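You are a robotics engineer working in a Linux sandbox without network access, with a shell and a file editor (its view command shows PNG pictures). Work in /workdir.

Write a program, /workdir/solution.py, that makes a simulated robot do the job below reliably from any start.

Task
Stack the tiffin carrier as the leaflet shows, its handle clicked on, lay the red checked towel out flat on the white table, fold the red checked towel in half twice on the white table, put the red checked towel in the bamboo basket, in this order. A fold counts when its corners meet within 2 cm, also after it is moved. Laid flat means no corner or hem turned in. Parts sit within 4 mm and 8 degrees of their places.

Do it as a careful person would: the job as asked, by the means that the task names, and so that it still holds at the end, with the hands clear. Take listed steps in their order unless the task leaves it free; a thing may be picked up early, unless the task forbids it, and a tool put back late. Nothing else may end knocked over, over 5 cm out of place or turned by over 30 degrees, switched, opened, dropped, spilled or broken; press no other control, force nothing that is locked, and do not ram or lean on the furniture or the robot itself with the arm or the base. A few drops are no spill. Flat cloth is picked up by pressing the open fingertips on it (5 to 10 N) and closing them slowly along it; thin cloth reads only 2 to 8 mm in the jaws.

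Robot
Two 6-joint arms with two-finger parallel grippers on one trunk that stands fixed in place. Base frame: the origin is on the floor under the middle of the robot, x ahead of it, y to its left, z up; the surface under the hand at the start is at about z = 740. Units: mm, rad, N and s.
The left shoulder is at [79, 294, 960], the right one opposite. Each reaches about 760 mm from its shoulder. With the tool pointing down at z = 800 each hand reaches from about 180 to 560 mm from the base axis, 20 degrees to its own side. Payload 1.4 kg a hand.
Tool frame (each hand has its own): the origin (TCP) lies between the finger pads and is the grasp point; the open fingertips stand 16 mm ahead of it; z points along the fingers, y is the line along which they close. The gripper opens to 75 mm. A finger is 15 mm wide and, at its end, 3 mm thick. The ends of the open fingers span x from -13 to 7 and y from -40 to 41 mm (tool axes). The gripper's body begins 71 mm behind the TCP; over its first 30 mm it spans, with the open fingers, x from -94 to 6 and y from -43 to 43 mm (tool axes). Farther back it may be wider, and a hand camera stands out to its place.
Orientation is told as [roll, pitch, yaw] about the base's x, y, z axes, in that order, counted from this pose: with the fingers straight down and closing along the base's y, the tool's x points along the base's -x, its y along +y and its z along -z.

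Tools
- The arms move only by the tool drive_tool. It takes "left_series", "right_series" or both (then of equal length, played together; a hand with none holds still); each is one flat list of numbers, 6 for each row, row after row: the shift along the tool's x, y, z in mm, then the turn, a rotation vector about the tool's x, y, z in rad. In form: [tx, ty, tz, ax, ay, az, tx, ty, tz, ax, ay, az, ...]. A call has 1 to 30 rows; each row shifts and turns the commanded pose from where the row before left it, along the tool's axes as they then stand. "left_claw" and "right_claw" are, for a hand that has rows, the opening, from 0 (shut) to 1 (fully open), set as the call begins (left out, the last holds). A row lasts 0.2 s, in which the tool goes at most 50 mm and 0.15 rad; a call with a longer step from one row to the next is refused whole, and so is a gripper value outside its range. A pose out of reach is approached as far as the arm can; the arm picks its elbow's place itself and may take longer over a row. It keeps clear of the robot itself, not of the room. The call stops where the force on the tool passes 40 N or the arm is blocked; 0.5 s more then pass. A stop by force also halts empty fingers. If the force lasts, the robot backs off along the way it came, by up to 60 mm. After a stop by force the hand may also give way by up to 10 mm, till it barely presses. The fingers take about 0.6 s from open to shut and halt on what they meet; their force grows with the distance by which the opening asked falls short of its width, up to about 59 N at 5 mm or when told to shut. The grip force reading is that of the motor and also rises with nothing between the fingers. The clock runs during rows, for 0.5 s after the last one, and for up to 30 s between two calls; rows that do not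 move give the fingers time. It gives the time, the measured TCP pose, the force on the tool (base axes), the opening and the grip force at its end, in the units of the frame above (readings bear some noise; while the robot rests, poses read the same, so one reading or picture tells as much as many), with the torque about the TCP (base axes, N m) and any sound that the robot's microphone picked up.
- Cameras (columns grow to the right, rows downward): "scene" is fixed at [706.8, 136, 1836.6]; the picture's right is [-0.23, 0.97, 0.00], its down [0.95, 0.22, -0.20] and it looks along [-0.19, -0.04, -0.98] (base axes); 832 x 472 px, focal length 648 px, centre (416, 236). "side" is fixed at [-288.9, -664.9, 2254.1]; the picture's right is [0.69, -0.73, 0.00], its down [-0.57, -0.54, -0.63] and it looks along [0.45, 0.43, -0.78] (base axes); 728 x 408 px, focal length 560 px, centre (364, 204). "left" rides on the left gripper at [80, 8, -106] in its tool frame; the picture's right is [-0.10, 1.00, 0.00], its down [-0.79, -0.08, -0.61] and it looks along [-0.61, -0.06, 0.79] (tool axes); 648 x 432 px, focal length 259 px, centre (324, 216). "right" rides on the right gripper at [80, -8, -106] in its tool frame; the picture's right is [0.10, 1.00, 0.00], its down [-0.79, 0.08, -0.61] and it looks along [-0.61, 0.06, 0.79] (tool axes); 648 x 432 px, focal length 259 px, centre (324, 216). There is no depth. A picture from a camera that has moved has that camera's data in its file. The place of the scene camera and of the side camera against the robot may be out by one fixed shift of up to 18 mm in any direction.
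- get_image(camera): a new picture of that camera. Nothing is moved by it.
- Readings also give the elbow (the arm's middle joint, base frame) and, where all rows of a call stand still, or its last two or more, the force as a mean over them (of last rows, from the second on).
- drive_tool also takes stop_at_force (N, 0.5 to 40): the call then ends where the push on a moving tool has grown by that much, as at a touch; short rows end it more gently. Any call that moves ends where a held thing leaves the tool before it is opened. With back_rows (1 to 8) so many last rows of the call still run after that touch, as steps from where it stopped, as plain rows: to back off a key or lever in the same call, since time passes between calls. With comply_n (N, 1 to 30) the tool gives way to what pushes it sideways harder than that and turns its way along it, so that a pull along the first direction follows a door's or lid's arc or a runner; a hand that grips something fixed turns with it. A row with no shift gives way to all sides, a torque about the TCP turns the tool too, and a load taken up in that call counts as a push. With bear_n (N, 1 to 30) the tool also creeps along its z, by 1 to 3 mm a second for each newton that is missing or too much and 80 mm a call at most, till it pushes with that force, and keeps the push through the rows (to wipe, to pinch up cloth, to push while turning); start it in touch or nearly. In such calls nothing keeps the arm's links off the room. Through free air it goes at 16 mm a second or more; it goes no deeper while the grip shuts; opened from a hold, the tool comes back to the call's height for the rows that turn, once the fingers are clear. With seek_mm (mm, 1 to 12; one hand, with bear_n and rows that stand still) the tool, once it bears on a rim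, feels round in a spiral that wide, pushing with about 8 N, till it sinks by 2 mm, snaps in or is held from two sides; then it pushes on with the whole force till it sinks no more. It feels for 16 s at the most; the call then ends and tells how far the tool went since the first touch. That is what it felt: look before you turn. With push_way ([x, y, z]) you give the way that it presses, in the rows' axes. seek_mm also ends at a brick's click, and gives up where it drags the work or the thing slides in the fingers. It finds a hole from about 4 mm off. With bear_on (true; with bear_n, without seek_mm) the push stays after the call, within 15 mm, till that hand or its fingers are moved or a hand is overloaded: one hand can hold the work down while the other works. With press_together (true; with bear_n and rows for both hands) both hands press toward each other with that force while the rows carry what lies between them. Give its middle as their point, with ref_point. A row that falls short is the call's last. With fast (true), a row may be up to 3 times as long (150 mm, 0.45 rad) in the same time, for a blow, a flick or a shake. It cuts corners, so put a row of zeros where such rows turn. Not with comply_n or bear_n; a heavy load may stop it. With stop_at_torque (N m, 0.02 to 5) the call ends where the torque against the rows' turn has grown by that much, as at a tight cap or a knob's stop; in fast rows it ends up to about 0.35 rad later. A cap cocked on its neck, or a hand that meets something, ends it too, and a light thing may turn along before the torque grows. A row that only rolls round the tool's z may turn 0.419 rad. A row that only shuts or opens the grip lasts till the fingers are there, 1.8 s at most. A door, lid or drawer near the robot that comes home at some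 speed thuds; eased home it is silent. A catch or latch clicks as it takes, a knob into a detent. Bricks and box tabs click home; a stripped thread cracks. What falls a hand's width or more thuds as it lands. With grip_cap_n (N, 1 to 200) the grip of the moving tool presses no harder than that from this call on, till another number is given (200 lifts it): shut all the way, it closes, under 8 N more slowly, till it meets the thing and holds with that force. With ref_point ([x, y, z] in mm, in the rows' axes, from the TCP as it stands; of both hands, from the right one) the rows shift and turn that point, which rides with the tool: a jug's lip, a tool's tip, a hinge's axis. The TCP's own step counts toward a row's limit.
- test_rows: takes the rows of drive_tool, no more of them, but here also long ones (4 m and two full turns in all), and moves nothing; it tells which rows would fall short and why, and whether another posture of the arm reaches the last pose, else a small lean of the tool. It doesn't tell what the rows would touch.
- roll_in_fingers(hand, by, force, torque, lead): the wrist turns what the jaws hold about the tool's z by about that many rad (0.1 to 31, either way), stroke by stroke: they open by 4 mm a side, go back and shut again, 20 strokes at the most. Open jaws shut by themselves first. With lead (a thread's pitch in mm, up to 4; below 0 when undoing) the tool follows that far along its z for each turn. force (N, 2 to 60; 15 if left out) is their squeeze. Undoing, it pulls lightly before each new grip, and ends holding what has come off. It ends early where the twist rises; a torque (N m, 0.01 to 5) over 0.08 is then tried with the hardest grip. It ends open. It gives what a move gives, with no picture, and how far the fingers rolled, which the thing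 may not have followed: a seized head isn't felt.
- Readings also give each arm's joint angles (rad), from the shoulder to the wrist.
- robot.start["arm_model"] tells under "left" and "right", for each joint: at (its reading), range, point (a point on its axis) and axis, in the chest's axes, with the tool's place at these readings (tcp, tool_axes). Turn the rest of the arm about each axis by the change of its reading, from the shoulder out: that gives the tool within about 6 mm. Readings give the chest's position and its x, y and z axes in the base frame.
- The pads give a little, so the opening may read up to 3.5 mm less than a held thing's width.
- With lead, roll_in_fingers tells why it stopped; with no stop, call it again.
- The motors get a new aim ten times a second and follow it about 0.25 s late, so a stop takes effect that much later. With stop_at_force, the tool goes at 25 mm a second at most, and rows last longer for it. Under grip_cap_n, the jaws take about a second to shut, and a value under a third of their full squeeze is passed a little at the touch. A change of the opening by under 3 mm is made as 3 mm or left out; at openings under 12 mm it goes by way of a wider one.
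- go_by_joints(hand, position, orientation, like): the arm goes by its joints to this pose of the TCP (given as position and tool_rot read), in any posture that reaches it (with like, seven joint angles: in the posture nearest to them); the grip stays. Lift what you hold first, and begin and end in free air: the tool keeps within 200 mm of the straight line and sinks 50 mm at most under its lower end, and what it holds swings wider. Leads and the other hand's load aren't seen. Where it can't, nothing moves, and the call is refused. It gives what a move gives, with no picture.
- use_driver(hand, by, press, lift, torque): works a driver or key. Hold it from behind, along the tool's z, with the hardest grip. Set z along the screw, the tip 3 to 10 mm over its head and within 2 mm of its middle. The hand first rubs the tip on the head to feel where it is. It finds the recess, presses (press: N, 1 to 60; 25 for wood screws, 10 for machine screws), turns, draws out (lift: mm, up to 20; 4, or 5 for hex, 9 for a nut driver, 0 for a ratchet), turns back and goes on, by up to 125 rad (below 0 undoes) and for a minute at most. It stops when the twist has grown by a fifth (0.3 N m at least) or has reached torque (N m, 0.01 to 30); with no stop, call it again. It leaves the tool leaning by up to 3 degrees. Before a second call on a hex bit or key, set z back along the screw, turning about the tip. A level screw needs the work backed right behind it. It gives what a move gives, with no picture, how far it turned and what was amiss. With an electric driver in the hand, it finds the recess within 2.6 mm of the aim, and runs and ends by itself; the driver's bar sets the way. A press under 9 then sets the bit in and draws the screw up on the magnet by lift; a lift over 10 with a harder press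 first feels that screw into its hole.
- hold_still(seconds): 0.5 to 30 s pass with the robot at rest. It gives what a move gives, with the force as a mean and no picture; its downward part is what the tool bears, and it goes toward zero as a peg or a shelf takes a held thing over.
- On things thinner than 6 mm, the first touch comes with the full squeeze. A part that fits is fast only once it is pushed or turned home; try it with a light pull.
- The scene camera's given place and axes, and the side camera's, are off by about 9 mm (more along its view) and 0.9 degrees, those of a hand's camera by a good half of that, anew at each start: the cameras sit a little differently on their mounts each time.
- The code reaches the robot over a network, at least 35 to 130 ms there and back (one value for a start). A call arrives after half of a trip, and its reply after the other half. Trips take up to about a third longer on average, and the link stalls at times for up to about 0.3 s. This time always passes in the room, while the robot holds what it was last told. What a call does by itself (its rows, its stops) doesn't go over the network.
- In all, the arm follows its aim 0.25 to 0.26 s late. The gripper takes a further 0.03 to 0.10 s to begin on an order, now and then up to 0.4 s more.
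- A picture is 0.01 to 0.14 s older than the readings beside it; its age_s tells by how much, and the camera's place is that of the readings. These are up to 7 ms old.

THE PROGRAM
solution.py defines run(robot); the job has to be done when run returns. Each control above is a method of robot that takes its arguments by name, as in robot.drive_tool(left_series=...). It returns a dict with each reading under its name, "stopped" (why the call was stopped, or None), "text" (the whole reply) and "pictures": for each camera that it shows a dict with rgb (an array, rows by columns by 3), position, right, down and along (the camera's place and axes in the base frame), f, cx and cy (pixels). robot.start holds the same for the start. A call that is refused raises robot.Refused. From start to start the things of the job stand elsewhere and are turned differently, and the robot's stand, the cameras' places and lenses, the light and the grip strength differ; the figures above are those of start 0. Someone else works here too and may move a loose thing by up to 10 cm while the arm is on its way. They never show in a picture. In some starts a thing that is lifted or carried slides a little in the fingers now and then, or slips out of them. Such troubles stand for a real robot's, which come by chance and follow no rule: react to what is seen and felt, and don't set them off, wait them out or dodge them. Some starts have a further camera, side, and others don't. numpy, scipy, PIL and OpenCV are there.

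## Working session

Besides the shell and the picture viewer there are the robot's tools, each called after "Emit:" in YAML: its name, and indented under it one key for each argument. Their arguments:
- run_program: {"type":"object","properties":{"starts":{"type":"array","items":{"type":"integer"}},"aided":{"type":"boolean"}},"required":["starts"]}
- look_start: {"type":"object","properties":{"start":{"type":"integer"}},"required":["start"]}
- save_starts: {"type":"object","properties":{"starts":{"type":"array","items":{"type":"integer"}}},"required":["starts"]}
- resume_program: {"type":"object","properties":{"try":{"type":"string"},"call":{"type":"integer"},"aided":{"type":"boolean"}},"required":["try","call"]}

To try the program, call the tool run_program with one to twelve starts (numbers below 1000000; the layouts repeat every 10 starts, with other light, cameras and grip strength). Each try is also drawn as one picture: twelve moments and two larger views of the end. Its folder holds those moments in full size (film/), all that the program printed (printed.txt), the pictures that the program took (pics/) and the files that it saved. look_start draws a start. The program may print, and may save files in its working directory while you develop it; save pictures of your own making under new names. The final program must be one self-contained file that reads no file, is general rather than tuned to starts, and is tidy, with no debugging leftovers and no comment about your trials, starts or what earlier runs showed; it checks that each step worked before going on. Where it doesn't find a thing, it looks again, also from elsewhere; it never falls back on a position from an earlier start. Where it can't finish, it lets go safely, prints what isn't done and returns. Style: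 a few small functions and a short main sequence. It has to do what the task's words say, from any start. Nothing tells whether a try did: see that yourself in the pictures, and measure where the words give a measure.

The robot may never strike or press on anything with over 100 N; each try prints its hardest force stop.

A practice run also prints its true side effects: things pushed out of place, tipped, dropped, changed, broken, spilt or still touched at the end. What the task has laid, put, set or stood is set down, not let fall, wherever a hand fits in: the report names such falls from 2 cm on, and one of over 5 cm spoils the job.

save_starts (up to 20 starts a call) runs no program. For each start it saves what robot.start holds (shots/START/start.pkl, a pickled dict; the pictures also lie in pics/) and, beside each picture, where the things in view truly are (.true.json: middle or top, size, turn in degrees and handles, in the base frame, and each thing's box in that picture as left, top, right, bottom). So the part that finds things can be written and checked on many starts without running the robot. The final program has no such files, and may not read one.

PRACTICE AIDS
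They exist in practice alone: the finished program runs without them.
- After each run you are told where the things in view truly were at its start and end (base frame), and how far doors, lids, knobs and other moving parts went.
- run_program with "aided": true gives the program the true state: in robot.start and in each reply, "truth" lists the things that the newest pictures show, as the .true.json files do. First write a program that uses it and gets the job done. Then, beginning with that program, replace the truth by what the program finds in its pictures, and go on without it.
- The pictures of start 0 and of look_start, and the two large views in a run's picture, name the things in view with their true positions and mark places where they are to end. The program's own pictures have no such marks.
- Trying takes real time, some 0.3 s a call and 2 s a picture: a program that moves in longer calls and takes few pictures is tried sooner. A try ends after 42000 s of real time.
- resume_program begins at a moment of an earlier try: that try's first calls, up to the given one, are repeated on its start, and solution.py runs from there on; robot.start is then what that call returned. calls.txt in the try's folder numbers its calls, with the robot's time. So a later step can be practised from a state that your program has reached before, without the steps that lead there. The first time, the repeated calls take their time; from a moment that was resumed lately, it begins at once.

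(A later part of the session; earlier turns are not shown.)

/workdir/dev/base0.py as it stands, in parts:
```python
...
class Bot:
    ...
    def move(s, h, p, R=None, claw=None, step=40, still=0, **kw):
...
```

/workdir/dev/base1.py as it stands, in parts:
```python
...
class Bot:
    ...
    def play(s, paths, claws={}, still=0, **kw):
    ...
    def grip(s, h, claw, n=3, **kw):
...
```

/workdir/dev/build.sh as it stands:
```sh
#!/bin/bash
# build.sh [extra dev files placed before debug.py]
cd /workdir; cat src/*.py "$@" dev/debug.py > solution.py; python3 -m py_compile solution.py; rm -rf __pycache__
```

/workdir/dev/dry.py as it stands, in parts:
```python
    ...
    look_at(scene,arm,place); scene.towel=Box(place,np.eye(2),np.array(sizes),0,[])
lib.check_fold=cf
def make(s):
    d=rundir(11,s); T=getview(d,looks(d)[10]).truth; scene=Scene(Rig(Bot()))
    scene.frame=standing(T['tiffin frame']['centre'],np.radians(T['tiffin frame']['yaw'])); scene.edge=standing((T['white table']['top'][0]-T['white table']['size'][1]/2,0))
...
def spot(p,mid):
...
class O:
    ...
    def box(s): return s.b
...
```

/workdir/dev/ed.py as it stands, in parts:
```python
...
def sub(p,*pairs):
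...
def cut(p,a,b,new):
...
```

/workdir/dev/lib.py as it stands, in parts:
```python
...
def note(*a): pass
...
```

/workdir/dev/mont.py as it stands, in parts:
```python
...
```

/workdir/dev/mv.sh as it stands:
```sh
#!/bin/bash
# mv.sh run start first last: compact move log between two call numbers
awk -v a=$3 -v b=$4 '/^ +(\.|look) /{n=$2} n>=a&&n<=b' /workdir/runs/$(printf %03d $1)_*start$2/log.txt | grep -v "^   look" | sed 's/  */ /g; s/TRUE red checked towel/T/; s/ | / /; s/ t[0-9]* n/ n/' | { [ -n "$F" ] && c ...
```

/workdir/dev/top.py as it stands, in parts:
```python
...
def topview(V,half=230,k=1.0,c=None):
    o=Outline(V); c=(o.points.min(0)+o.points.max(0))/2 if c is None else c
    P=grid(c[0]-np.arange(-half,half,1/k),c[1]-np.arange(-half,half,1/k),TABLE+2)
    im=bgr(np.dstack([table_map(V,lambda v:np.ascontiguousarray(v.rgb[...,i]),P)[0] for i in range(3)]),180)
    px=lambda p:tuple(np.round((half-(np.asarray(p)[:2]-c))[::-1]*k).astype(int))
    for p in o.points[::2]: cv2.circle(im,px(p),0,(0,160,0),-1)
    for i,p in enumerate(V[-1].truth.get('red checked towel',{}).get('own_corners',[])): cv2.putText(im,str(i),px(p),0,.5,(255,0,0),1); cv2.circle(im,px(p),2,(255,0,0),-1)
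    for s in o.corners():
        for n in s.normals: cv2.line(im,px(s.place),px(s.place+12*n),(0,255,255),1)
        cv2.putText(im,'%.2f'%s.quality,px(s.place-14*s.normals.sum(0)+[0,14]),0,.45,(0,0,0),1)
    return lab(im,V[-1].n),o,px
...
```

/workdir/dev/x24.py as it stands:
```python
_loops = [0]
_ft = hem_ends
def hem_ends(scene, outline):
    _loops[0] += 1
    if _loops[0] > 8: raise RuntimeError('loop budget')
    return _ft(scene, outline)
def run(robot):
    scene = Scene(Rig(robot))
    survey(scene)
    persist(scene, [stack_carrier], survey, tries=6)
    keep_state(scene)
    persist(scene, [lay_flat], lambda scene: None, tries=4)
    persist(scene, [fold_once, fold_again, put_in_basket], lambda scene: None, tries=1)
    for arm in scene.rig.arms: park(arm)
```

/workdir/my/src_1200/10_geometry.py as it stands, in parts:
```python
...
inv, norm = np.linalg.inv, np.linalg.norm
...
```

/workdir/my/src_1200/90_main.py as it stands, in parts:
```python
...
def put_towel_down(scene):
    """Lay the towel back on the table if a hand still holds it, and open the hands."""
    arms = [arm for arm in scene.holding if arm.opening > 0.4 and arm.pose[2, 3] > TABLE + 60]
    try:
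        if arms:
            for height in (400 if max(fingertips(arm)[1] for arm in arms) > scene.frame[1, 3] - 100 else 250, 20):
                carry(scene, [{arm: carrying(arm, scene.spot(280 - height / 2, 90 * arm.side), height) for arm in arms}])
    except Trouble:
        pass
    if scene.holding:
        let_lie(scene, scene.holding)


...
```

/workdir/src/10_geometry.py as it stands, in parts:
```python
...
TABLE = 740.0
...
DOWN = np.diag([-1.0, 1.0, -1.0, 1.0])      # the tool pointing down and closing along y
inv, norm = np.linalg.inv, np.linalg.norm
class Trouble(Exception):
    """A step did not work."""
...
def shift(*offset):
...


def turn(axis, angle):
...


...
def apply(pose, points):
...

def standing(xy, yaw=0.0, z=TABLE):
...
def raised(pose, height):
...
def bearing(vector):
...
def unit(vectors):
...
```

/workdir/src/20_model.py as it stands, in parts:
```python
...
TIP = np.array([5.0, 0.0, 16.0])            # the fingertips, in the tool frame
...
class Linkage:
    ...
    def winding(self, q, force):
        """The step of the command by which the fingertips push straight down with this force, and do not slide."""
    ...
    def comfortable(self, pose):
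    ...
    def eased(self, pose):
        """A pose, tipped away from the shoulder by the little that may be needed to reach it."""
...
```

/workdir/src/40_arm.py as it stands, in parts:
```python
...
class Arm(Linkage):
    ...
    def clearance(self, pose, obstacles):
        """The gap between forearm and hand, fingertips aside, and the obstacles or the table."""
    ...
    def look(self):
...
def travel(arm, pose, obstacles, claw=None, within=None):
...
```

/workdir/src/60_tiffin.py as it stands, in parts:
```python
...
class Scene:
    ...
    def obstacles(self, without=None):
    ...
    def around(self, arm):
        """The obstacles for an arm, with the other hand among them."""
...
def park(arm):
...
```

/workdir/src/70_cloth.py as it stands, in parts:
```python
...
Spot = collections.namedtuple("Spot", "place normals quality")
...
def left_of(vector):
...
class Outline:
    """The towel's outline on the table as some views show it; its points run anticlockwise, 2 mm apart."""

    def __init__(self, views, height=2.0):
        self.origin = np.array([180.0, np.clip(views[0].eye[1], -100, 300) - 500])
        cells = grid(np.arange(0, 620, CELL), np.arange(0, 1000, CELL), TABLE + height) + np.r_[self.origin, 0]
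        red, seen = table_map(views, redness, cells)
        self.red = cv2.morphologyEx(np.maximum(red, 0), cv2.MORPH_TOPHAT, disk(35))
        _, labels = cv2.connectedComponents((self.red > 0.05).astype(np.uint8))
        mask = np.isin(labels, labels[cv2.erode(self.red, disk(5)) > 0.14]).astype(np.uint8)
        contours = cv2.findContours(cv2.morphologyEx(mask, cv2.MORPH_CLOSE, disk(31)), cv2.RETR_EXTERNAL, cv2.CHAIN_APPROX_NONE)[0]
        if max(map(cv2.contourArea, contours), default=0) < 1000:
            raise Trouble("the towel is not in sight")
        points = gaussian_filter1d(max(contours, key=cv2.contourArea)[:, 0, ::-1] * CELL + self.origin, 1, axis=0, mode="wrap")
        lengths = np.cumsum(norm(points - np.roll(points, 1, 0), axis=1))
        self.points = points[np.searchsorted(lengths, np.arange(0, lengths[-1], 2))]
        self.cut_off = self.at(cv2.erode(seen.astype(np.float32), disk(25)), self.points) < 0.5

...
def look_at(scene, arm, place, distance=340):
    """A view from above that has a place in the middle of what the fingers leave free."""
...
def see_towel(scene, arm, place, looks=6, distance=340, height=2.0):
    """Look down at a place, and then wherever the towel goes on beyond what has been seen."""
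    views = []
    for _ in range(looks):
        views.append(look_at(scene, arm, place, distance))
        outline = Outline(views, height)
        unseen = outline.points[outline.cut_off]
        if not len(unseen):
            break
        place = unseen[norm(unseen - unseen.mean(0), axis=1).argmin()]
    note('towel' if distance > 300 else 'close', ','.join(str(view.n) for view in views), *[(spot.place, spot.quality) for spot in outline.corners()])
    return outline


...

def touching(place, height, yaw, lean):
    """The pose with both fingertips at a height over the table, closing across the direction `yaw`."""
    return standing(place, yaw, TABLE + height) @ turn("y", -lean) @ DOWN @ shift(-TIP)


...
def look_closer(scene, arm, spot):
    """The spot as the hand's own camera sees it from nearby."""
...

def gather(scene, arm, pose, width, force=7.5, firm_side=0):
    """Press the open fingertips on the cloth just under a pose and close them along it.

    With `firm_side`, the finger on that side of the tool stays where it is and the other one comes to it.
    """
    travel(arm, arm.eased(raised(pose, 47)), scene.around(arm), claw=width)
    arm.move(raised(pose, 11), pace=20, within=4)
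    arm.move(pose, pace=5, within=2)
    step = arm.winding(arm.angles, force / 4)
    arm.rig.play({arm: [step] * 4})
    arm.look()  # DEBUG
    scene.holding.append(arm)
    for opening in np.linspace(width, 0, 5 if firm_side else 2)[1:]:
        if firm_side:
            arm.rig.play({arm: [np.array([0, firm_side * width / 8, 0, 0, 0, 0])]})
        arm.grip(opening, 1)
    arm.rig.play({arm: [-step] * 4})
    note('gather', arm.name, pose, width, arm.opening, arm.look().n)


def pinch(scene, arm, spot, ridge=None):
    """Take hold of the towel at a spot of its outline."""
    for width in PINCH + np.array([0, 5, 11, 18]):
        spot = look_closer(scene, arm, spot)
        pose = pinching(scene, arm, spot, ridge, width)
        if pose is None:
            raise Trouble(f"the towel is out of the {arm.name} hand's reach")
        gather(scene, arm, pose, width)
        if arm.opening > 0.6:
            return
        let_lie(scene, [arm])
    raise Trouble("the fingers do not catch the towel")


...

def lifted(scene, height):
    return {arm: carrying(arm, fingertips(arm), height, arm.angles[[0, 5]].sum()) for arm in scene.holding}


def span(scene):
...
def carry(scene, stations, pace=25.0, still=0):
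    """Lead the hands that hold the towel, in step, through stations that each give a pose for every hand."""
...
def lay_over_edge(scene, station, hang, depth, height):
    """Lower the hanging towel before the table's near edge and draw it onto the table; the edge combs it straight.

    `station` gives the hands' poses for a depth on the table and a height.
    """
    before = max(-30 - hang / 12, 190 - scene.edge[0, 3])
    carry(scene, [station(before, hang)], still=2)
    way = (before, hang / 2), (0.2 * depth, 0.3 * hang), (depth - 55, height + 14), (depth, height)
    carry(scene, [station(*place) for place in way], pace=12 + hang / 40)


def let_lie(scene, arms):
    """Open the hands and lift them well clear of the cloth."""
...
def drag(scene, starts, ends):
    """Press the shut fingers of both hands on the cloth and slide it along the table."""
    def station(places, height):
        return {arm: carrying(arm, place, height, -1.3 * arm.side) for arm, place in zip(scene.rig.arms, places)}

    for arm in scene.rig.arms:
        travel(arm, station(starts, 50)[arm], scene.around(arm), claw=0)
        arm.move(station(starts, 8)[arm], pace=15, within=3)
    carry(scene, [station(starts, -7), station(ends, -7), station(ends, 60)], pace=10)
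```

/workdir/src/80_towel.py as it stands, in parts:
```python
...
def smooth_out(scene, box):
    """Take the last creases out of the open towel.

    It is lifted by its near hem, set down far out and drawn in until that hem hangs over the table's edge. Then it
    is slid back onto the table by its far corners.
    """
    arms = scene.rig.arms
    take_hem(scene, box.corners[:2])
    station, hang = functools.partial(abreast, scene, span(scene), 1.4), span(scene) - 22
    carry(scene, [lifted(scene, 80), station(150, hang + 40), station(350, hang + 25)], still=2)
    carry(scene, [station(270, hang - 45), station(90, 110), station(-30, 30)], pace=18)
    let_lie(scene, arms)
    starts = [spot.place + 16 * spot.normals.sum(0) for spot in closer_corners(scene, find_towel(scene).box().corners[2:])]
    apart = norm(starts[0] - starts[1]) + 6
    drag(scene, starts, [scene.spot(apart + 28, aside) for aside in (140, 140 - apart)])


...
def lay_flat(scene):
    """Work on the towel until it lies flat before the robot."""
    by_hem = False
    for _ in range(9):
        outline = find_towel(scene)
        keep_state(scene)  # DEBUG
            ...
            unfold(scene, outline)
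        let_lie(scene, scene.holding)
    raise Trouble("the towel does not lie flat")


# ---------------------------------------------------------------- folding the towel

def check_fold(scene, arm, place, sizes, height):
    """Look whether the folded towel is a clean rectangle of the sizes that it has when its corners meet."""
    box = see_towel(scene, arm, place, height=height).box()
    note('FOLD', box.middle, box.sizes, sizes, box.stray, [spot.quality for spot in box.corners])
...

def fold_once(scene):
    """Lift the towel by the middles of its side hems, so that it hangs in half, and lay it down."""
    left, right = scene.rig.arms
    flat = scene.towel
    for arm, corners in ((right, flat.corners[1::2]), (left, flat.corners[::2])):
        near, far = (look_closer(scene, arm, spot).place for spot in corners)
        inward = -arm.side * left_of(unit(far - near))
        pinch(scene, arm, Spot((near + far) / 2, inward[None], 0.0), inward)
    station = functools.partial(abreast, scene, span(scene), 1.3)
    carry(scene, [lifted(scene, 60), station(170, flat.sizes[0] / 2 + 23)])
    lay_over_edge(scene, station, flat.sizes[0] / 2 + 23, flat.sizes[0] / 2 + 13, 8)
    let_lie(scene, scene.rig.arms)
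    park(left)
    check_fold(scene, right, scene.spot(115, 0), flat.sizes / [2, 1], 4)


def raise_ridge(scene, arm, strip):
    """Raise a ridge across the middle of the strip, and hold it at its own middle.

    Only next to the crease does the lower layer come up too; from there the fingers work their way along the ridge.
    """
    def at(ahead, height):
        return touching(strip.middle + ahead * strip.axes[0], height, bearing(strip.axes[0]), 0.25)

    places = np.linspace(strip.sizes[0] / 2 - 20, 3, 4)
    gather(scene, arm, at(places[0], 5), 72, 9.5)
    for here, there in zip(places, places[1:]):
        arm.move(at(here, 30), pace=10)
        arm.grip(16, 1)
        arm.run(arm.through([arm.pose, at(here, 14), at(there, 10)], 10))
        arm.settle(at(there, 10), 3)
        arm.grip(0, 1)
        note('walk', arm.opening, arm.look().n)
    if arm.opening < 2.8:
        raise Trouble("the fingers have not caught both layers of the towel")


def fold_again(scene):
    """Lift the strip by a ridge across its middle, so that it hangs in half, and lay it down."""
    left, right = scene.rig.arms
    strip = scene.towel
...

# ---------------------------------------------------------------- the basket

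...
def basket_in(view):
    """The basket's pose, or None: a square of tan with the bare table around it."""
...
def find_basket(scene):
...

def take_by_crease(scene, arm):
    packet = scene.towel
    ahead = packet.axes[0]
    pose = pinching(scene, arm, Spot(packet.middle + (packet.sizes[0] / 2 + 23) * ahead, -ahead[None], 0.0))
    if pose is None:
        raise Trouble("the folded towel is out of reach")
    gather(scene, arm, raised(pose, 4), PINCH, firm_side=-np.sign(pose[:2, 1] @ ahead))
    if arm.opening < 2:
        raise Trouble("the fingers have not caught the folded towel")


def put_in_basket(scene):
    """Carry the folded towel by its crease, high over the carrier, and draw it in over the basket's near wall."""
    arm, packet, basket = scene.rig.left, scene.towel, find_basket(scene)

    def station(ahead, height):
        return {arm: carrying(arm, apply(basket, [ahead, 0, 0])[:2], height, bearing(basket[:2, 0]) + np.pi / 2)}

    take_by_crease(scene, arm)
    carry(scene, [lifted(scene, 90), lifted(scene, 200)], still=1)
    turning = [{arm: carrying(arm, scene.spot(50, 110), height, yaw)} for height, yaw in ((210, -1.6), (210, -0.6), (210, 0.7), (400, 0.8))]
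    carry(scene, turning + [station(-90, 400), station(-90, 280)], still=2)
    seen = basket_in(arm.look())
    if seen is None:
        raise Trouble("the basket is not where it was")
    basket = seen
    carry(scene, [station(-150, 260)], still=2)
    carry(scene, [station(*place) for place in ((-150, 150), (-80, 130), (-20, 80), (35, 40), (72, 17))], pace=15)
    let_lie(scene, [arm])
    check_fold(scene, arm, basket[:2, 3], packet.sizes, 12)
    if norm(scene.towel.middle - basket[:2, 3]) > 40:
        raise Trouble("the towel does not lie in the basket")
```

View /workdir/my/a.png

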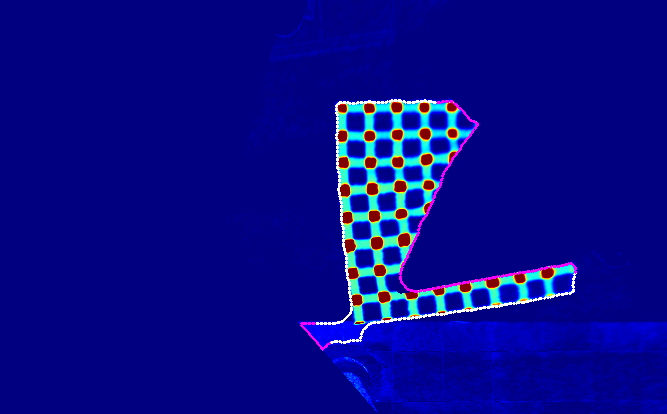

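```bash
cd /workdir/dev; CAP=2500 ./mv.sh 41 52 398 414; for s in 51 53 55 56 59 60 72 74; do echo $s $(grep -B8 "STEP fold_once" ../runs/041_start$s/log.txt | grep "^towel"| tail -1 | sed 's/\.[0-9]\([],]\)/\1/g' | cut -d' ' -f3-) $(grep -m1 "^edge" ../runs/041_start$s/log.txt); done; cat lib.py | head -50; cat ed.py
```

```text
 . 398 r n10 <276 -397 985 y-24 p0 r-0> op 0.00
 . 399 l n13 <532 70 849 y-25 p-20 r0> op 0.00
close 400 ([571.2,74.3] 0.87) ([576.9,-277.9] 0.00)
 . 401 l n6 <533 68 964 y-25 p-26 r-0> op 0.00
 . 402 l n12 <278 397 986 y24 p-0 r-0> op 0.00
 . 403 r n8 <546 -242 851 y5 p-12 r-0> op 0.00
close 404 ([573.1,-257.9] 0.84) ([573.1,78.7] 0.77)
 . 405 l n21 <553 60 790 y-75 p-11 r13> op 0.00
 . 406 l n3 <556 58 749 y-75 p-11 r12> op 0.00
 . 407 r n11 <555 -241 785 y74 p-1 r-1> op 0.00
 . 408 r n3 <557 -242 751 y74 p-0 r-0> op 0.00
 . 409 r n1 <557 -242 748 y74 p-0 r-0> op 0.00
 . 410 l n19 <652 52 791 y-80 p-21 r30> op 0.00
 . 410 r n19 <650 -246 791 y76 p-8 r-23> op 0.00
 T ([[649,75,741],[315,51,743],[338,-284,741],[669,-259,753]],1,753)
 . 411 l n9 <654 52 973 y-85 p-27 r40> op 0.00
 . 412 l n15 <277 398 985 y23 p-1 r-0> op 0.00
 . 413 r n10 <455 -152 942 y20 p-6 r-0> op 0.00
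51 ([313,104] 0.83) ([328,-225] 0.79) ([655,-216] 0.54) ([644,113] 0.30)
53 ([677,129] 0.88) ([369,-241] 0.85) ([692,-221] 0.82) ([340,87] 0.76)
55 ([643,-204] 0.87) ([306,-203] 0.79) ([315,129] 0.75) ([647,120] 0.57)
56 ([556,126] 0.88) ([229,-213] 0.84) ([562,-208] 0.83) ([220,116] 0.76)
59 ([680,-261] 0.85) ([343,-256] 0.80) ([675,73] 0.55) ([345,68] 0.44)
60 ([658,73] 0.93) ([332,-261] 0.83) ([660,-258] 0.50) ([323,70] 0.32)
72 ([334,79] 0.83) ([659,71] 0.82) ([322,-251] 0.78) ([658,-266] 0.69)
74 ([607,-213] 0.84) ([605,115] 0.84) ([275,-213] 0.80) ([271,119] 0.74)
import glob,pickle,sys,time,json,os
os.environ['OPENBLAS_NUM_THREADS']='1'
for _f in sorted(glob.glob('/workdir/src/*.py')): exec(compile(open(_f).read(),_f,'exec'))
from mont import mont
np.set_printoptions(precision=2,suppress=True,linewidth=170)
def bgr(x,g=150): return np.clip(x[...,::-1]*g,0,255).astype(np.uint8).copy()
def note(*a): pass
class FakeRig:
    def __init__(s):
        s.readings=pickle.load(open('/workdir/shots/0/start.pkl','rb')); s.left,s.right=s.arms=Arm(s,'left'),Arm(s,'right')
def rundir(r,s=None): return sorted(glob.glob(f'/workdir/runs/{r:03d}_*'+('' if s is None else f'start{s}')))[0]
def getview(d,n,faults=None):
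    h,P,op,play,fl,truth=pickle.load(open(f'{d}/v/{n:03d}.pkl','rb')); P['rgb']=cv2.imdecode(P['rgb'],1)
    a=getattr(FakeRig(),h); a.mount=truth.pop('mount',a.mount); a.faults=fl if faults is None else faults[h]; v=View(a,P,op,play); v.truth=truth; v.n=n; v.raw=P['rgb'][...,::-1].copy(); return v
def looks(d): return sorted(int(os.path.basename(f)[:-4]) for f in glob.glob(d+'/v/*.pkl'))
def lab(im,t): cv2.putText(im,str(t),(4,18),0,.6,(0,255,255),2); return im
def dots(im,v,X,col=(0,255,255),k=1):
    for p in v.pixels(X).reshape(-1,2): cv2.circle(im,tuple(np.clip(np.round((p+.5)*k-.5),-99,9999).astype(int)),1,col,-1)
import re
def PP(t):
    x,y,z,a,b,c=map(float,re.findall(r'-?\d+\.\d+',t)[:6]); return shift(x,y,z)@turn('z',np.radians(a))@turn('y',np.radians(b))@turn('x',np.radians(c))
def rigid(A,B):
    a,b=A.mean(0),B.mean(0); H=(A-a).T@(B-b); th=np.arctan2(H[0,1]-H[1,0],H[0,0]+H[1,1]); return shift(b,0)@turn('z',th)@shift(-a,0)
def surveyed(r,s):
    """calibrated survey views, gauge (mine->truth), truth"""
    d=rundir(r,s); f=f'/workdir/my/cal_{r}_{s}.pkl'; N=looks(d)[:11]
    if not os.path.exists(f):
        V=[getview(d,n) for n in N]; rig=FakeRig()
        for v in V: v.arm=getattr(rig,v.arm.name)
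        tips=[(W[0],fingertip_pixels(W)) for W in (V[:5],V[5:])]
        for _ in range(2):
            S=[(v,find_tiers(v)) for v in V]; calibrate(rig.arms,S,tips)
        C=np.array([np.median([rim_centre(v,t[k],TABLE+RIM_HEIGHT) for v,t in S if k in t],0)[:2] for k in TIERS])
        pickle.dump(({a.name:a.faults for a in rig.arms},rigid(C,np.array([V[-1].truth[k]['centre'][:2] for k in TIERS]))),open(f,'wb'))
    F,G=pickle.load(open(f,'rb')); V=[getview(d,n,F) for n in N]
    return V,G,V[-1].truth
SETS=[(7,0),(8,1),(8,2),(8,3),(7,4),(8,5),(8,6),(8,7),(8,8),(8,9)]
def gauge_of(d):
    L=open(d+'/log.txt').read().split('\n'); lk=None
    for l in L:
        if l.startswith('   look'): lk=int(l.split()[1])
        if l.startswith('survey'): break
    sv=[PP(t) for t in re.findall('<.*?>',l)][:4]; v=getview(d,lk)
    return rigid(np.array([p[:2,3] for p in sv]),np.array([v.truth[k]['centre'][:2] for k in ('tiffin frame',)+TIERS]))
def held_views(r,s):
    d=rundir(r,s); G=gauge_of(d); out=[]; k=-1; name=''; prev=None
    for l in open(d+'/log.txt'):
        if l.startswith('nominal'): k+=1; name=TIERS[k]; prev=PP(l)@DOWN
        if l.startswith('take'): name=l[5:].split(' left')[0].split(' right')[0]; prev=PP(l)@DOWN
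        if l.startswith('   look'): n=int(l.split()[1])
import glob
def _p(p): return '/workdir/'+p if '/' in p else glob.glob('/workdir/src/'+p+'*')[0]
def sub(p,*pairs):
    p=_p(p); s=open(p).read()
    for a,b in zip(pairs[::2],pairs[1::2]):
        assert s.count(a)==1,(p,a,s.count(a)); s=s.replace(a,b)
    open(p,'w').write(s)
def cut(p,a,b,new):
    p=_p(p); s=open(p).read(); i=s.index(a); j=s.index(b,i+1) if b else len(s); open(p,'w').write(s[:i]+new+s[j:])
```

```bash
cd /workdir/dev; CAP=2600 ./mv.sh 41 56 500 512; echo; CAP=1500 ./mv.sh 41 74 757 762; echo;  CAP=1200 ./mv.sh 41 51 488 493; echo; CAP=1200 ./mv.sh 41 59 505 511;  echo; CAP=1200 ./mv.sh 41 60 569 574
```

```text
 . 500 r n1 <334 -38 754 y-0 p-14 r0> op 29.60
 . 502 r n1 <334 -38 753 y-0 p-14 r0> op 3.50
 T ([[299,107,743],[304,108,745],[271,-184,742],[275,-188,741]],0.41,789)
walk 3.50 503
 . 504 r n9 <332 -38 917 y-4 p-0 r-0> op 3.50
 T ([[298,-13,760],[319,7,763],[281,-37,767],[292,-32,758]],09,939)
 . 505 r n15 <193 1 924 y88 p-0 r-0> op 3.50
 T ([[194,-68,770],[164,-51,775],[238,-57,776],[227,-58,767]],09,946)
 . 506 r n21 <385 6 757 y90 p-0 r0> op 3.50
 T ([[261,-73,741],[269,52,762],[335,-27,741],[263,-65,741]],0.2,780)
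 . 507 r n1 <386 7 755 y90 p-0 r-0> op 20.30
 T ([[260,-73,741],[269,52,762],[335,-27,741],[263,-65,741]],0.22,780)
 . 508 r n6 <384 6 858 y91 p-0 r0> op 20.30
 T ([[260,-73,741],[270,51,765],[335,-27,741],[263,-65,741]],0.23,778)
 . 509 r n6 <388 7 981 y91 p-8 r-8> op 20.30
 T ([[260,-73,741],[270,51,765],[335,-27,741],[263,-65,741]],0.23,777)
 . 510 r n16 <276 -394 986 y-24 p-0 r0> op 20.30
 . 511 l n10 <309 8 940 y-47 p-0 r0> op 0.00

 . 757 r n8 <379 -44 918 y-1 p-0 r-0> op 3.60
 T ([[295,-34,787],[312,-50,778],[314,-43,769],[309,-42,773]],06,946)
 . 758 r n14 <220 -7 922 y89 p-0 r0> op 3.60
 T ([[196,-75,786],[239,-80,784],[229,-78,773],[227,-81,776]],07,950)
 . 759 r n22 <435 -1 761 y90 p-0 r-0> op 3.60
 T ([[310,-84,743],[319,-75,741],[310,-73,741],[311,-85,742]],0.23,790)
 . 760 r n1 <437 -1 759 y90 p-0 r-0> op 20.40
 T ([[310,-84,743],[319,-76,741],[310,-73,741],[311,-85,742]],0.24,784)
 . 761 r n6 <437 -2 860 y90 p-1 r-1> op 20.40
 T ([[314,-85,744],[319,-75,741],[310,-73,741],[311,-85,742]],0.27,759)
 . 762 r n6 <441 -0 979 y91 p-9 r-12> op 20.40

walk 3.00 488
 . 489 r n9 <437 -50 919 y3 p-4 r2> op 3.00
 T ([[382,-59,765],[391,-76,752],[383,-90,755],[376,-100,766]],08,934)
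 . 490 r n14 <278 -8 921 y89 p-0 r-0> op 3.00
 T ([[278,-65,769],[295,-60,755],[309,-67,757],[319,-76,769]],08,937)
 . 491 r n22 <493 -3 758 y90 p-5 r-7> op 3.00
 T ([[343,-71,748],[338,-69,744],[340,-72,743],[352,-78,741]],0.24,771)
 . 492 r n1 <493 -4 756 y90 p-5 r-7> op 20.10
 T ([[343,-71,748],[338,-69,744],[340,-72,743],[352,-78,741]],0.25,771)
 . 493 r n6 <495 -4 863 y91 p-6 r-9> op 20.10
 T ([[344,-71,748],[338,-69,744],[340,-72,743],[352,-78,741]],0.26,758)

 . 505 r n1 <448 -93 770 y2 p-14 r-0> op 2.60
 T ([[393,-253,741],[378,55,741],[376,55,743],[392,-252,746]],0.44,787)
walk 2.60 506
 . 507 r n8 <448 -90 919 y6 p-5 r1> op 2.60
 T ([[386,-107,745],[390,-89,743],[382,-71,751],[400,-113,748]],08,926)
 . 508 r n14 <283 -54 920 y88 p-0 r0> op 2.60
 T ([[279,-111,747],[255,-98,745],[235,-101,752],[295,-95,750]],09,929)
 . 509 r n22 <498 -47 760 y90 p-1 r-2> op 2.60
 T ([[346,-129,743],[335,-121,744],[335,-122,745],[350,-125,741]],0.25,771)
 . 510 r n1 <501 -45 760 y91 p-1 r-2> op 19.50
 T ([[346,-129,744],[335,-121,744],[336,-122,746],[350,-125,741]],0.26,765)
 . 511 r n6 <502 -47 858 y91 p-3 r-5> op 19.50
 T ([[346,-129,744],[335,-121,745],[337,-122,746],[350,-125,741]],0.26,762)

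 . 569 r n9 <440 -86 917 y-1 p-2 r0> op 2.60
 T ([[382,-46,755],[389,-39,773],[357,-65,780],[372,-60,757]],07,939)
 . 570 r n15 <277 -46 920 y89 p0 r0> op 2.40
 T ([[240,-77,755],[228,-64,774],[244,-94,777],[246,-91,757]],08,943)
 . 571 r n22 <492 -42 761 y90 p-2 r-2> op 2.40
 T ([[355,-137,746],[370,-135,751],[382,-145,741],[361,-140,741]],0.25,788)
 . 572 r n1 <492 -43 760 y90 p-1 r-2> op 19.60
 T ([[355,-137,746],[370,-135,750],[382,-145,741],[360,-140,741]],0.26,777)
 . 573 r n6 <496 -41 864 y91 p-3 r-4> op 19.60
 T ([[355,-137,746],[370,-135,750],[382,-145,741],[360,-140,741]],0.28,765)
 . 574 r n5 <497 -41 961 y92 p-8 r-14> op 19.60
```

View /workdir/start0/pics/000_side.png

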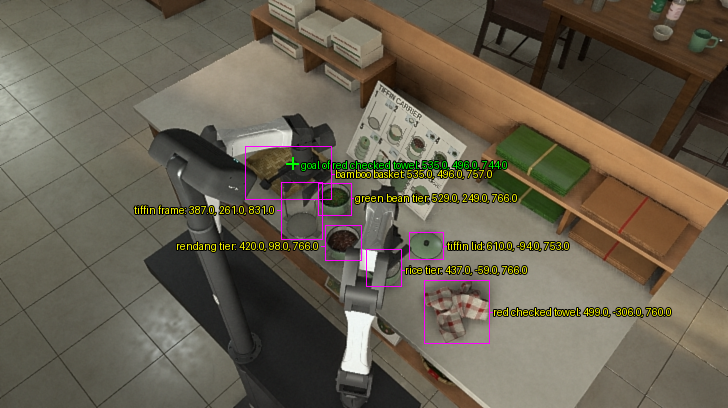

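```bash
cd /workdir/dev; python3 mont.py ../shots/{0,1,2,3,4,5,6,7,8,9}/pics/*scene.png -c 4 -s 0.42 -o ../my/a.png 2>&1 | tail -1; ls ../shots/0 ../shots/0/pics
```

```text
../shots/0:
pics
start.pkl

../shots/0/pics:
000_left.json
000_left.png
000_left.true.json
000_right.json
000_right.png
000_right.true.json
000_scene.json
000_scene.png
000_scene.true.json
000_side.json
000_side.png
000_side.true.json
```

View /workdir/my/a.png

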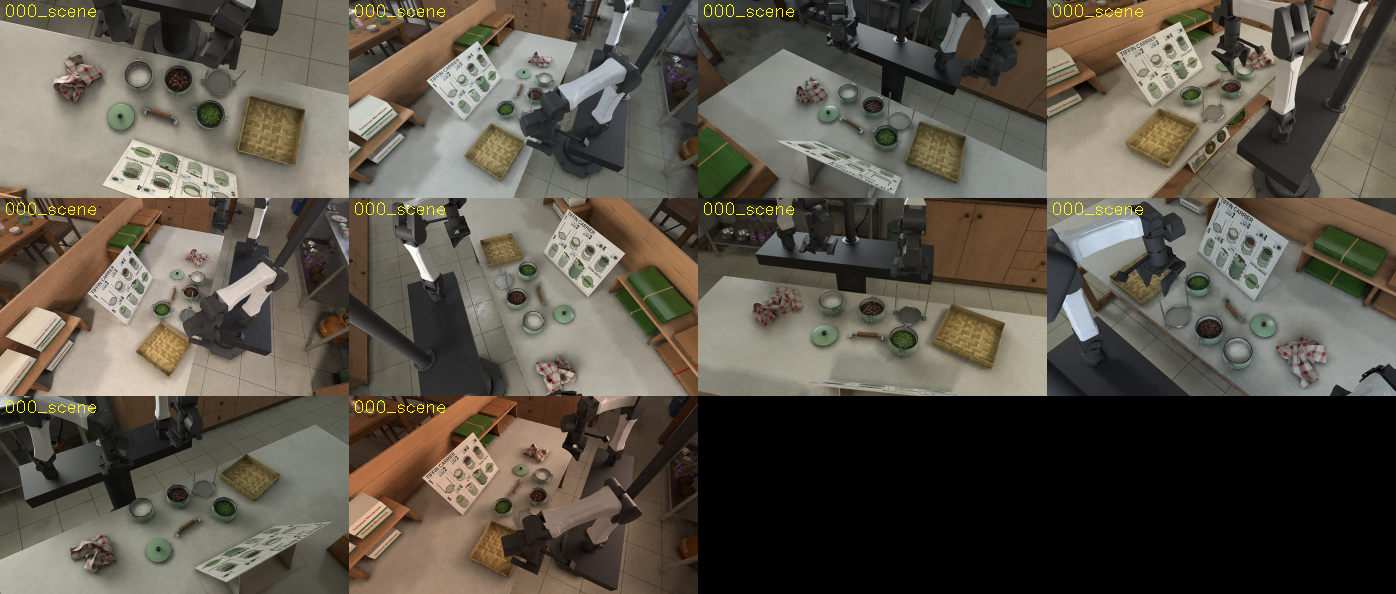

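```bash
cd /workdir/dev; grep -h "^TROUBLE" ../runs/03[79]_*/log.txt ../runs/041_*/log.txt | sed 's/row [0-9]*/row N/' | cut -c1-200 | sort | uniq -c | sort -rn | head -24
cat > /tmp/e.py <<'E'
from ed import *
sub('70_cloth',
'def __init__(self, views, height=2.0):','def __init__(self, views, edge, height=2.0):',
'''        _, labels = cv2.connectedComponents((self.red > 0.05).astype(np.uint8))
''','''        over_floor = apply(inv(edge), cells)[..., 0] < 3
        _, labels = cv2.connectedComponents((self.red > np.where(over_floor, 0.11, 0.05)).astype(np.uint8))
''',
'outline = Outline(views, height)','outline = Outline(views, scene.edge, height)',
'''def touching(place, height, yaw, lean):
    """The pose with both fingertips at a height over the table, closing across the direction `yaw`."""
    return standing(place, yaw, TABLE + height) @ turn("y", -lean) @ DOWN @ shift(-TIP)
''','''def touching(place, height, yaw, lean, roll=0.0):
    """The pose with the fingertips at a height over the table, closing across the direction `yaw`."""
    return standing(place, yaw, TABLE + height) @ turn("x", roll) @ turn("y", -lean) @ DOWN @ shift(-TIP)
''',
'''def lifted(scene, height):''','''def dangling(arm, lean, place, height, yaw):
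    """A station at which a held ridge stays level: the hand leans as it did when it gripped, and only rolls about the ridge."""
    for roll in sorted(np.arange(-0.9, 0.91, 0.06), key=abs):
        pose = touching(place, height, yaw, lean, roll)
        if arm.comfortable(pose):
            return {arm: pose}
    raise Trouble(f"a place is out of the {arm.name} hand's reach")


def lifted(scene, height):''',
'''    before = max(-30 - hang / 12, 190 - scene.edge[0, 3])
    carry(scene, [station(before, hang)], still=2)''','''    before = max(-60, 140 + 25 * len(scene.holding) - scene.edge[0, 3])
    carry(scene, [station(before, hang)], still=4)''',
'''    carry(scene, [station(starts, -7), station(ends, -7), station(ends, 60)], pace=10)''',
'''    carry(scene, [station(starts, -7), station(ends, -7)], pace=10)
    carry(scene, [station(ends, 60)], pace=15)''')
cut('70_cloth','def gather(','def pinch(','''def gather(scene, arm, pose, width, force=7.5, thickness=0.0):
    """Press the open fingertips on the cloth just under a pose and close them along it.

    If they catch less than `thickness`, they stroke the cloth flat again and close from farther apart.
    """
    travel(arm, arm.eased(raised(pose, 47)), scene.around(arm), claw=width)
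    arm.move(raised(pose, 11), pace=20, within=4)
    arm.move(pose, pace=5, within=2)
    step = arm.winding(arm.angles, force / 4)
    arm.rig.play({arm: [step] * 4})
    arm.look()  # DEBUG
    scene.holding.append(arm)
    arm.grip(0, 3 if thickness else 1)
    if arm.opening < thickness:
        note('walk', arm.opening, arm.look().n)
        arm.grip(width + 10, 1)
        arm.look()  # DEBUG
        arm.grip(0, 1)
    arm.rig.play({arm: [-step] * 4})
    note('gather', arm.name, pose, width, arm.opening, arm.look().n)


''')
E
python3 /tmp/e.py 2>&1 | tail -3; PYTHONPATH=. python3 /tmp/e.py; cat ../src/10_geometry.py | sed -n 1,91p | grep -n "def \|import"; grep -n "def park" -A12 ../src/*.py
```

```text
      4 TROUBLE the towel does not lie flat (lay_flat)
      4 TROUBLE the rice tier is not where it was (stack_carrier put_on take)
      4 TROUBLE the green bean tier is out of reach (stack_carrier put_on bring_closer)
      4 TROUBLE the basket is not where it was (put_in_basket)
      3 TROUBLE the frame is not where it was (stack_carrier put_on check_frame)
      3 TROUBLE stopped in row N (left hand): the held thing left the tool; the commanded pose is now the measured one (stack_carrier put_on take move run drive play)
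      3 TROUBLE a hand has not got to its place (lay_flat unfold spread lay_over_edge carry)
      2 TROUBLE the towel has slipped out (fold_again carry)
      2 TROUBLE the rice tier is not in sight (stack_carrier is_seated)
      2 TROUBLE the lid is out of reach (stack_carrier put_on bring_closer)
      2 TROUBLE the left hand is blocked (stack_carrier put_on stand_up take move settle)
      2 TROUBLE the left hand is blocked (lay_flat open_out take_next_corner pinch gather move settle)
      2 TROUBLE the fingers did not close on the lid properly (stack_carrier put_on take)
      2 TROUBLE stopped in row N (left hand): the held thing left the tool; the commanded pose is now the measured one (put_in_basket take_by_crease gather play)
      2 TROUBLE stopped in row N (left hand): the held thing left the tool; the commanded pose is now the measured one (put_in_basket take_by_crease gather grip run drive play)
      1 TROUBLE the towel's corners do not meet (put_in_basket check_fold)
      1 TROUBLE the towel is out of the right hand's reach (lay_flat open_out take_hem pinch)
      1 TROUBLE the towel is out of the left hand's reach (lay_flat take_hem pinch)
      1 TROUBLE the towel is not where it was (lay_flat unfold pinch look_closer)
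      1 TROUBLE the rice tier is out of reach (stack_carrier put_on bring_closer)
      1 TROUBLE the left hand is blocked (stack_carrier put_on lower_onto_seat move settle)
      1 TROUBLE the left hand is blocked (lay_flat open_out take_hem pinch gather move settle)
      1 TROUBLE the left hand finds no free way (stack_carrier put_on travel)
      1 TROUBLE the handle is not where it was (stack_carrier put_on stand_up take)
  File "/tmp/e.py", line 1, in <module>
    from ed import *
ModuleNotFoundError: No module named 'ed'
5:import collections
6:import copy
7:import functools
8:import itertools
10:import cv2
11:import numpy as np
12:from scipy.ndimage import gaussian_filter1d, map_coordinates, maximum_filter1d
13:from scipy.optimize import least_squares, minimize
14:from scipy.spatial.distance import cdist
15:from scipy.spatial.transform import Rotation
29:def shift(*offset):
35:def turn(axis, angle):
43:def step_pose(step):
50:def step_between(start, end):
55:def apply(pose, points):
59:def standing(xy, yaw=0.0, z=TABLE):
63:def raised(pose, height):
67:def bearing(vector):
71:def wrapped(angle, period=2 * np.pi):
75:def unit(vectors):
79:def circle(count):
84:def grid(xs, ys, z):
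88:def disk(size):
../src/60_tiffin.py:102:def park(arm):
../src/60_tiffin.py-103-    rise(arm, 240)
../src/60_tiffin.py-104-    arm.run(arm.sweep(arm.pose, arm.easy((280, 400 * arm.side, TABLE + 260))))
../src/60_tiffin.py-105-
../src/60_tiffin.py-106-
../src/60_tiffin.py-107-# ---------------------------------------------------------------- taking and setting down parts
../src/60_tiffin.py-108-
../src/60_tiffin.py-109-Plan = collections.namedtuple("Plan", "arm start grip goal")
../src/60_tiffin.py-110-
../src/60_tiffin.py-111-
../src/60_tiffin.py-112-def plan_move(scene, arm, part, grips, goals, approach):
../src/60_tiffin.py-113-    """The best way to take a part and bring it to one of the goals, or None.
../src/60_tiffin.py-114-
```

```bash
cd /workdir/dev; cat > /tmp/e.py <<'E'
from ed import *
sub('80_towel','''        let_lie(scene, scene.holding)
''','''        if scene.holding:
            let_lie(scene, scene.holding)
''','scene.spot(apart + 28, aside)','scene.spot(apart + 34, aside)')
cut('80_towel','def fold_once(','# ---------------------------------------------------------------- the basket','''def fold_once(scene):
    """Lift the towel by the middles of its side hems, so that it hangs in half, and lay it down."""
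    left, right = scene.rig.arms
    flat = scene.towel
    for arm, corners in ((right, flat.corners[1::2]), (left, flat.corners[::2])):
        near, far = (look_closer(scene, arm, spot).place for spot in corners)
        note('hem', near, far, norm(far - near), flat.sizes[0])
        inward = -arm.side * left_of(unit(far - near))
        pinch(scene, arm, Spot((near + far) / 2, inward[None], 0.0), inward)
    station = functools.partial(abreast, scene, span(scene), 1.3)
    carry(scene, [lifted(scene, 60), station(170, flat.sizes[0] / 2 + 23)])
    lay_over_edge(scene, station, flat.sizes[0] / 2 + 23, flat.sizes[0] / 2 + 13, 8)
    let_lie(scene, scene.rig.arms)
    park(left)
    check_fold(scene, right, scene.spot(115, 0), flat.sizes / [2, 1], 4)


def raise_ridge(scene, arm, strip):
    """Raise a ridge across the middle of the strip, and hold it at its own middle.

    Only next to the crease does the lower layer come up too, so the ridge is begun there.
    """
    def at(ahead, height):
        return touching(strip.middle + ahead * strip.axes[0], height, bearing(strip.axes[0]), RIDGE_LEAN)

    end = strip.sizes[0] / 2 - 16
    gather(scene, arm, at(end, 5), 62, 9.5, thickness=2.95)
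    arm.move(at(end, 55), pace=10)
    arm.grip(72, 1)
    arm.move(at(0, 13), pace=10, within=3)
    arm.look()  # DEBUG
    arm.grip(0, 1)
    note('walk', arm.opening, arm.look().n)


def fold_again(scene):
    """Lift the strip by a ridge across its middle, so that it hangs in half, and lay it down between the two arms."""
    left, right = scene.rig.arms
    strip = scene.towel
    hang, aside = strip.sizes[1] / 2 + 23, -scene.spot(0, 0)[1]
    station = functools.partial(dangling, right, RIDGE_LEAN)
    raise_ridge(scene, right, strip)
    carry(scene, [station(strip.middle, hang, bearing(strip.axes[0]))], pace=15, still=1)
    right.look()  # DEBUG
    lay_over_edge(scene, lambda depth, height: station(scene.spot(depth, aside), height, np.pi / 2), hang, hang - 20, 12)
    right.look()  # DEBUG
    let_lie(scene, [right])
    park(right)
    check_fold(scene, left, scene.spot(110, aside), strip.sizes / [1, 2], 8)


''')
sub('80_towel','''# ---------------------------------------------------------------- folding the towel
''','''# ---------------------------------------------------------------- folding the towel

RIDGE_LEAN = 0.3        # how far a hand leans along the ridge that it holds, to reach the middle of the table

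''')
cut('80_towel','def take_by_crease(',None,'''def take_by_crease(scene, arm):
    """Pinch the folded towel at the middle of its crease; gives the hand's lean."""
    packet = see_towel(scene, arm, scene.towel.middle, distance=400, height=8).box()
    place, yaw = packet.middle + (packet.sizes[0] / 2 - TAKE[1]) * packet.axes[0], bearing(-packet.axes[1])
    lean = next((lean for lean in np.arange(RIDGE_LEAN, 0.71, 0.05) if arm.comfortable(touching(place, 7, yaw, lean))), None)
    if lean is None:
        raise Trouble("the folded towel is out of reach")
    gather(scene, arm, touching(place, 7, yaw, lean), TAKE[0])
    if arm.opening < 2:
        raise Trouble("the fingers have not caught the folded towel")
    carry(scene, [dangling(arm, lean, place - back * packet.axes[0], height, yaw) for back, height in ((15, 70), (55, 135), (70, 225))], pace=15)
    arm.look()  # DEBUG
    return lean


def put_in_basket(scene):
    """Carry the folded towel by its crease round the far side of the carrier, and draw it in over the basket's left wall."""
    arm, basket = scene.rig.left, find_basket(scene)
    lean = take_by_crease(scene, arm)

    def station(ahead, aside, height):
        return dangling(arm, lean, apply(basket, [ahead, aside, 0])[:2], height, bearing(basket[:2, 0]))

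    passing = [dangling(arm, lean, scene.frame[:2, 3] + [135, aside], 225, -1.4) for aside in (-80, 80)]
    carry(scene, passing + [station(0, 0, 225), station(-110, 120, 225)], still=1)
    seen = basket_in(arm.look())
    basket = basket if seen is None else seen
    carry(scene, [station(0, 160, 220)], pace=20, still=4)
    carry(scene, [station(0, *place) for place in ((160, 155), (80, 135), (20, 85), (-35, 40), (-70, 17))], pace=15)
    arm.look()  # DEBUG
    let_lie(scene, [arm])
    check_fold(scene, arm, basket[:2, 3], scene.towel.sizes[::-1], 12)
    if norm(scene.towel.middle - basket[:2, 3]) > 40:
        raise Trouble("the towel does not lie in the basket")


''')
sub('dev/top.py','o=Outline(V)','o=Outline(V,standing((0,0)))')
sub('dev/dry.py','lib.check_fold=cf','lib.check_fold=cf\nlib.TAKE=(40,8)\nlib.see_towel=lambda sc,a,p,**k:(look_at(sc,a,p,k["distance"]),O(sc.towel))[1]')
E
PYTHONPATH=. python3 /tmp/e.py; time python3 dry.py | cut -c1-330
```

```text
20 330.0 [387. 261.] 177 253 309 346 384
21 330.0 [420. 300.] 176 251 308 344 383
22 330.0 [428. 251.] 177 253 310 346 385
13 330.0 [406. 300.] 176 251 308 344 383
24 280.0 [370. 300.] 176 250 306 343 382
25 330.0 [439. 398.] 176 250 306 343 put_in_basket: the left hand finds no free way [('put_in_basket', 307), ('carry', 235)]
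16 230.0 [326. 352.] 175 250 305 342 381
27 330.0 [398. 264.] 177 253 310 346 385
28 330.0 [420. 350.] 176 251 307 344 383
29 330.0 [420. 250.] 177 253 311 347 386
real	0m19.864s
user	0m19.714s
sys	0m0.088s
```

```bash
cd /workdir/dev; cat > /tmp/e.py <<'E'
from ed import *
sub('70_cloth','def dangling(arm, lean,','def dangling(scene, arm, lean,','''        if arm.comfortable(pose):
            return {arm: pose}''','''        if arm.comfortable(pose) and arm.clearance(pose, scene.obstacles()) > 12:
            return {arm: pose}''')
sub('80_towel','partial(dangling, right','partial(dangling, scene, right','[dangling(arm, lean, place','[dangling(scene, arm, lean, place','return dangling(arm,','return dangling(scene, arm,','[dangling(arm, lean, scene.frame','[dangling(scene, arm, lean, scene.frame','(-35, 40), (-70, 17)','(-30, 40), (-60, 17)')
E
PYTHONPATH=. python3 /tmp/e.py; python3 dry.py | cut -c1-330
cat > x23.py <<'E'
import os as _o
_k = _o.getcwd().split('start')[-1]; _k = int(_k) if _k.isdigit() else 0
TAKE = ((40, 8), (52, 16))[_k // 2 % 2]
if _k % 2:
  def raise_ridge(scene, arm, strip):
    def at(ahead, height):
        return touching(strip.middle + ahead * strip.axes[0], height, bearing(strip.axes[0]), RIDGE_LEAN)
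    note('VARIANT', 'C')
    end = strip.sizes[0] / 2 - 16
    gather(scene, arm, at(end, 5), 62, 9.5, thickness=2.95)
    for here, there in ((end, end / 2), (end / 2, 0)):
        arm.move(at(here, 40), pace=10)
        arm.grip(40, 1)
        arm.move(at(there, 14), pace=10, within=3); arm.look()
        arm.grip(0, 1)
        note('walk', arm.opening, arm.look().n)
E
./build.sh dev/x23.py dev/x24.py
```

```text
20 330.0 [387. 261.] 177 253 309 346 384
21 330.0 [420. 300.] 176 251 308 344 383
22 330.0 [428. 251.] 177 253 310 346 385
13 330.0 [406. 300.] 176 251 308 344 383
24 280.0 [370. 300.] 176 250 306 343 382
25 330.0 [439. 398.] 176 250 306 343 383
16 230.0 [326. 352.] 175 250 305 342 381
27 330.0 [398. 264.] 177 253 310 346 385
28 330.0 [420. 350.] 176 251 307 344 383
29 330.0 [420. 250.] 177 253 311 347 386
```

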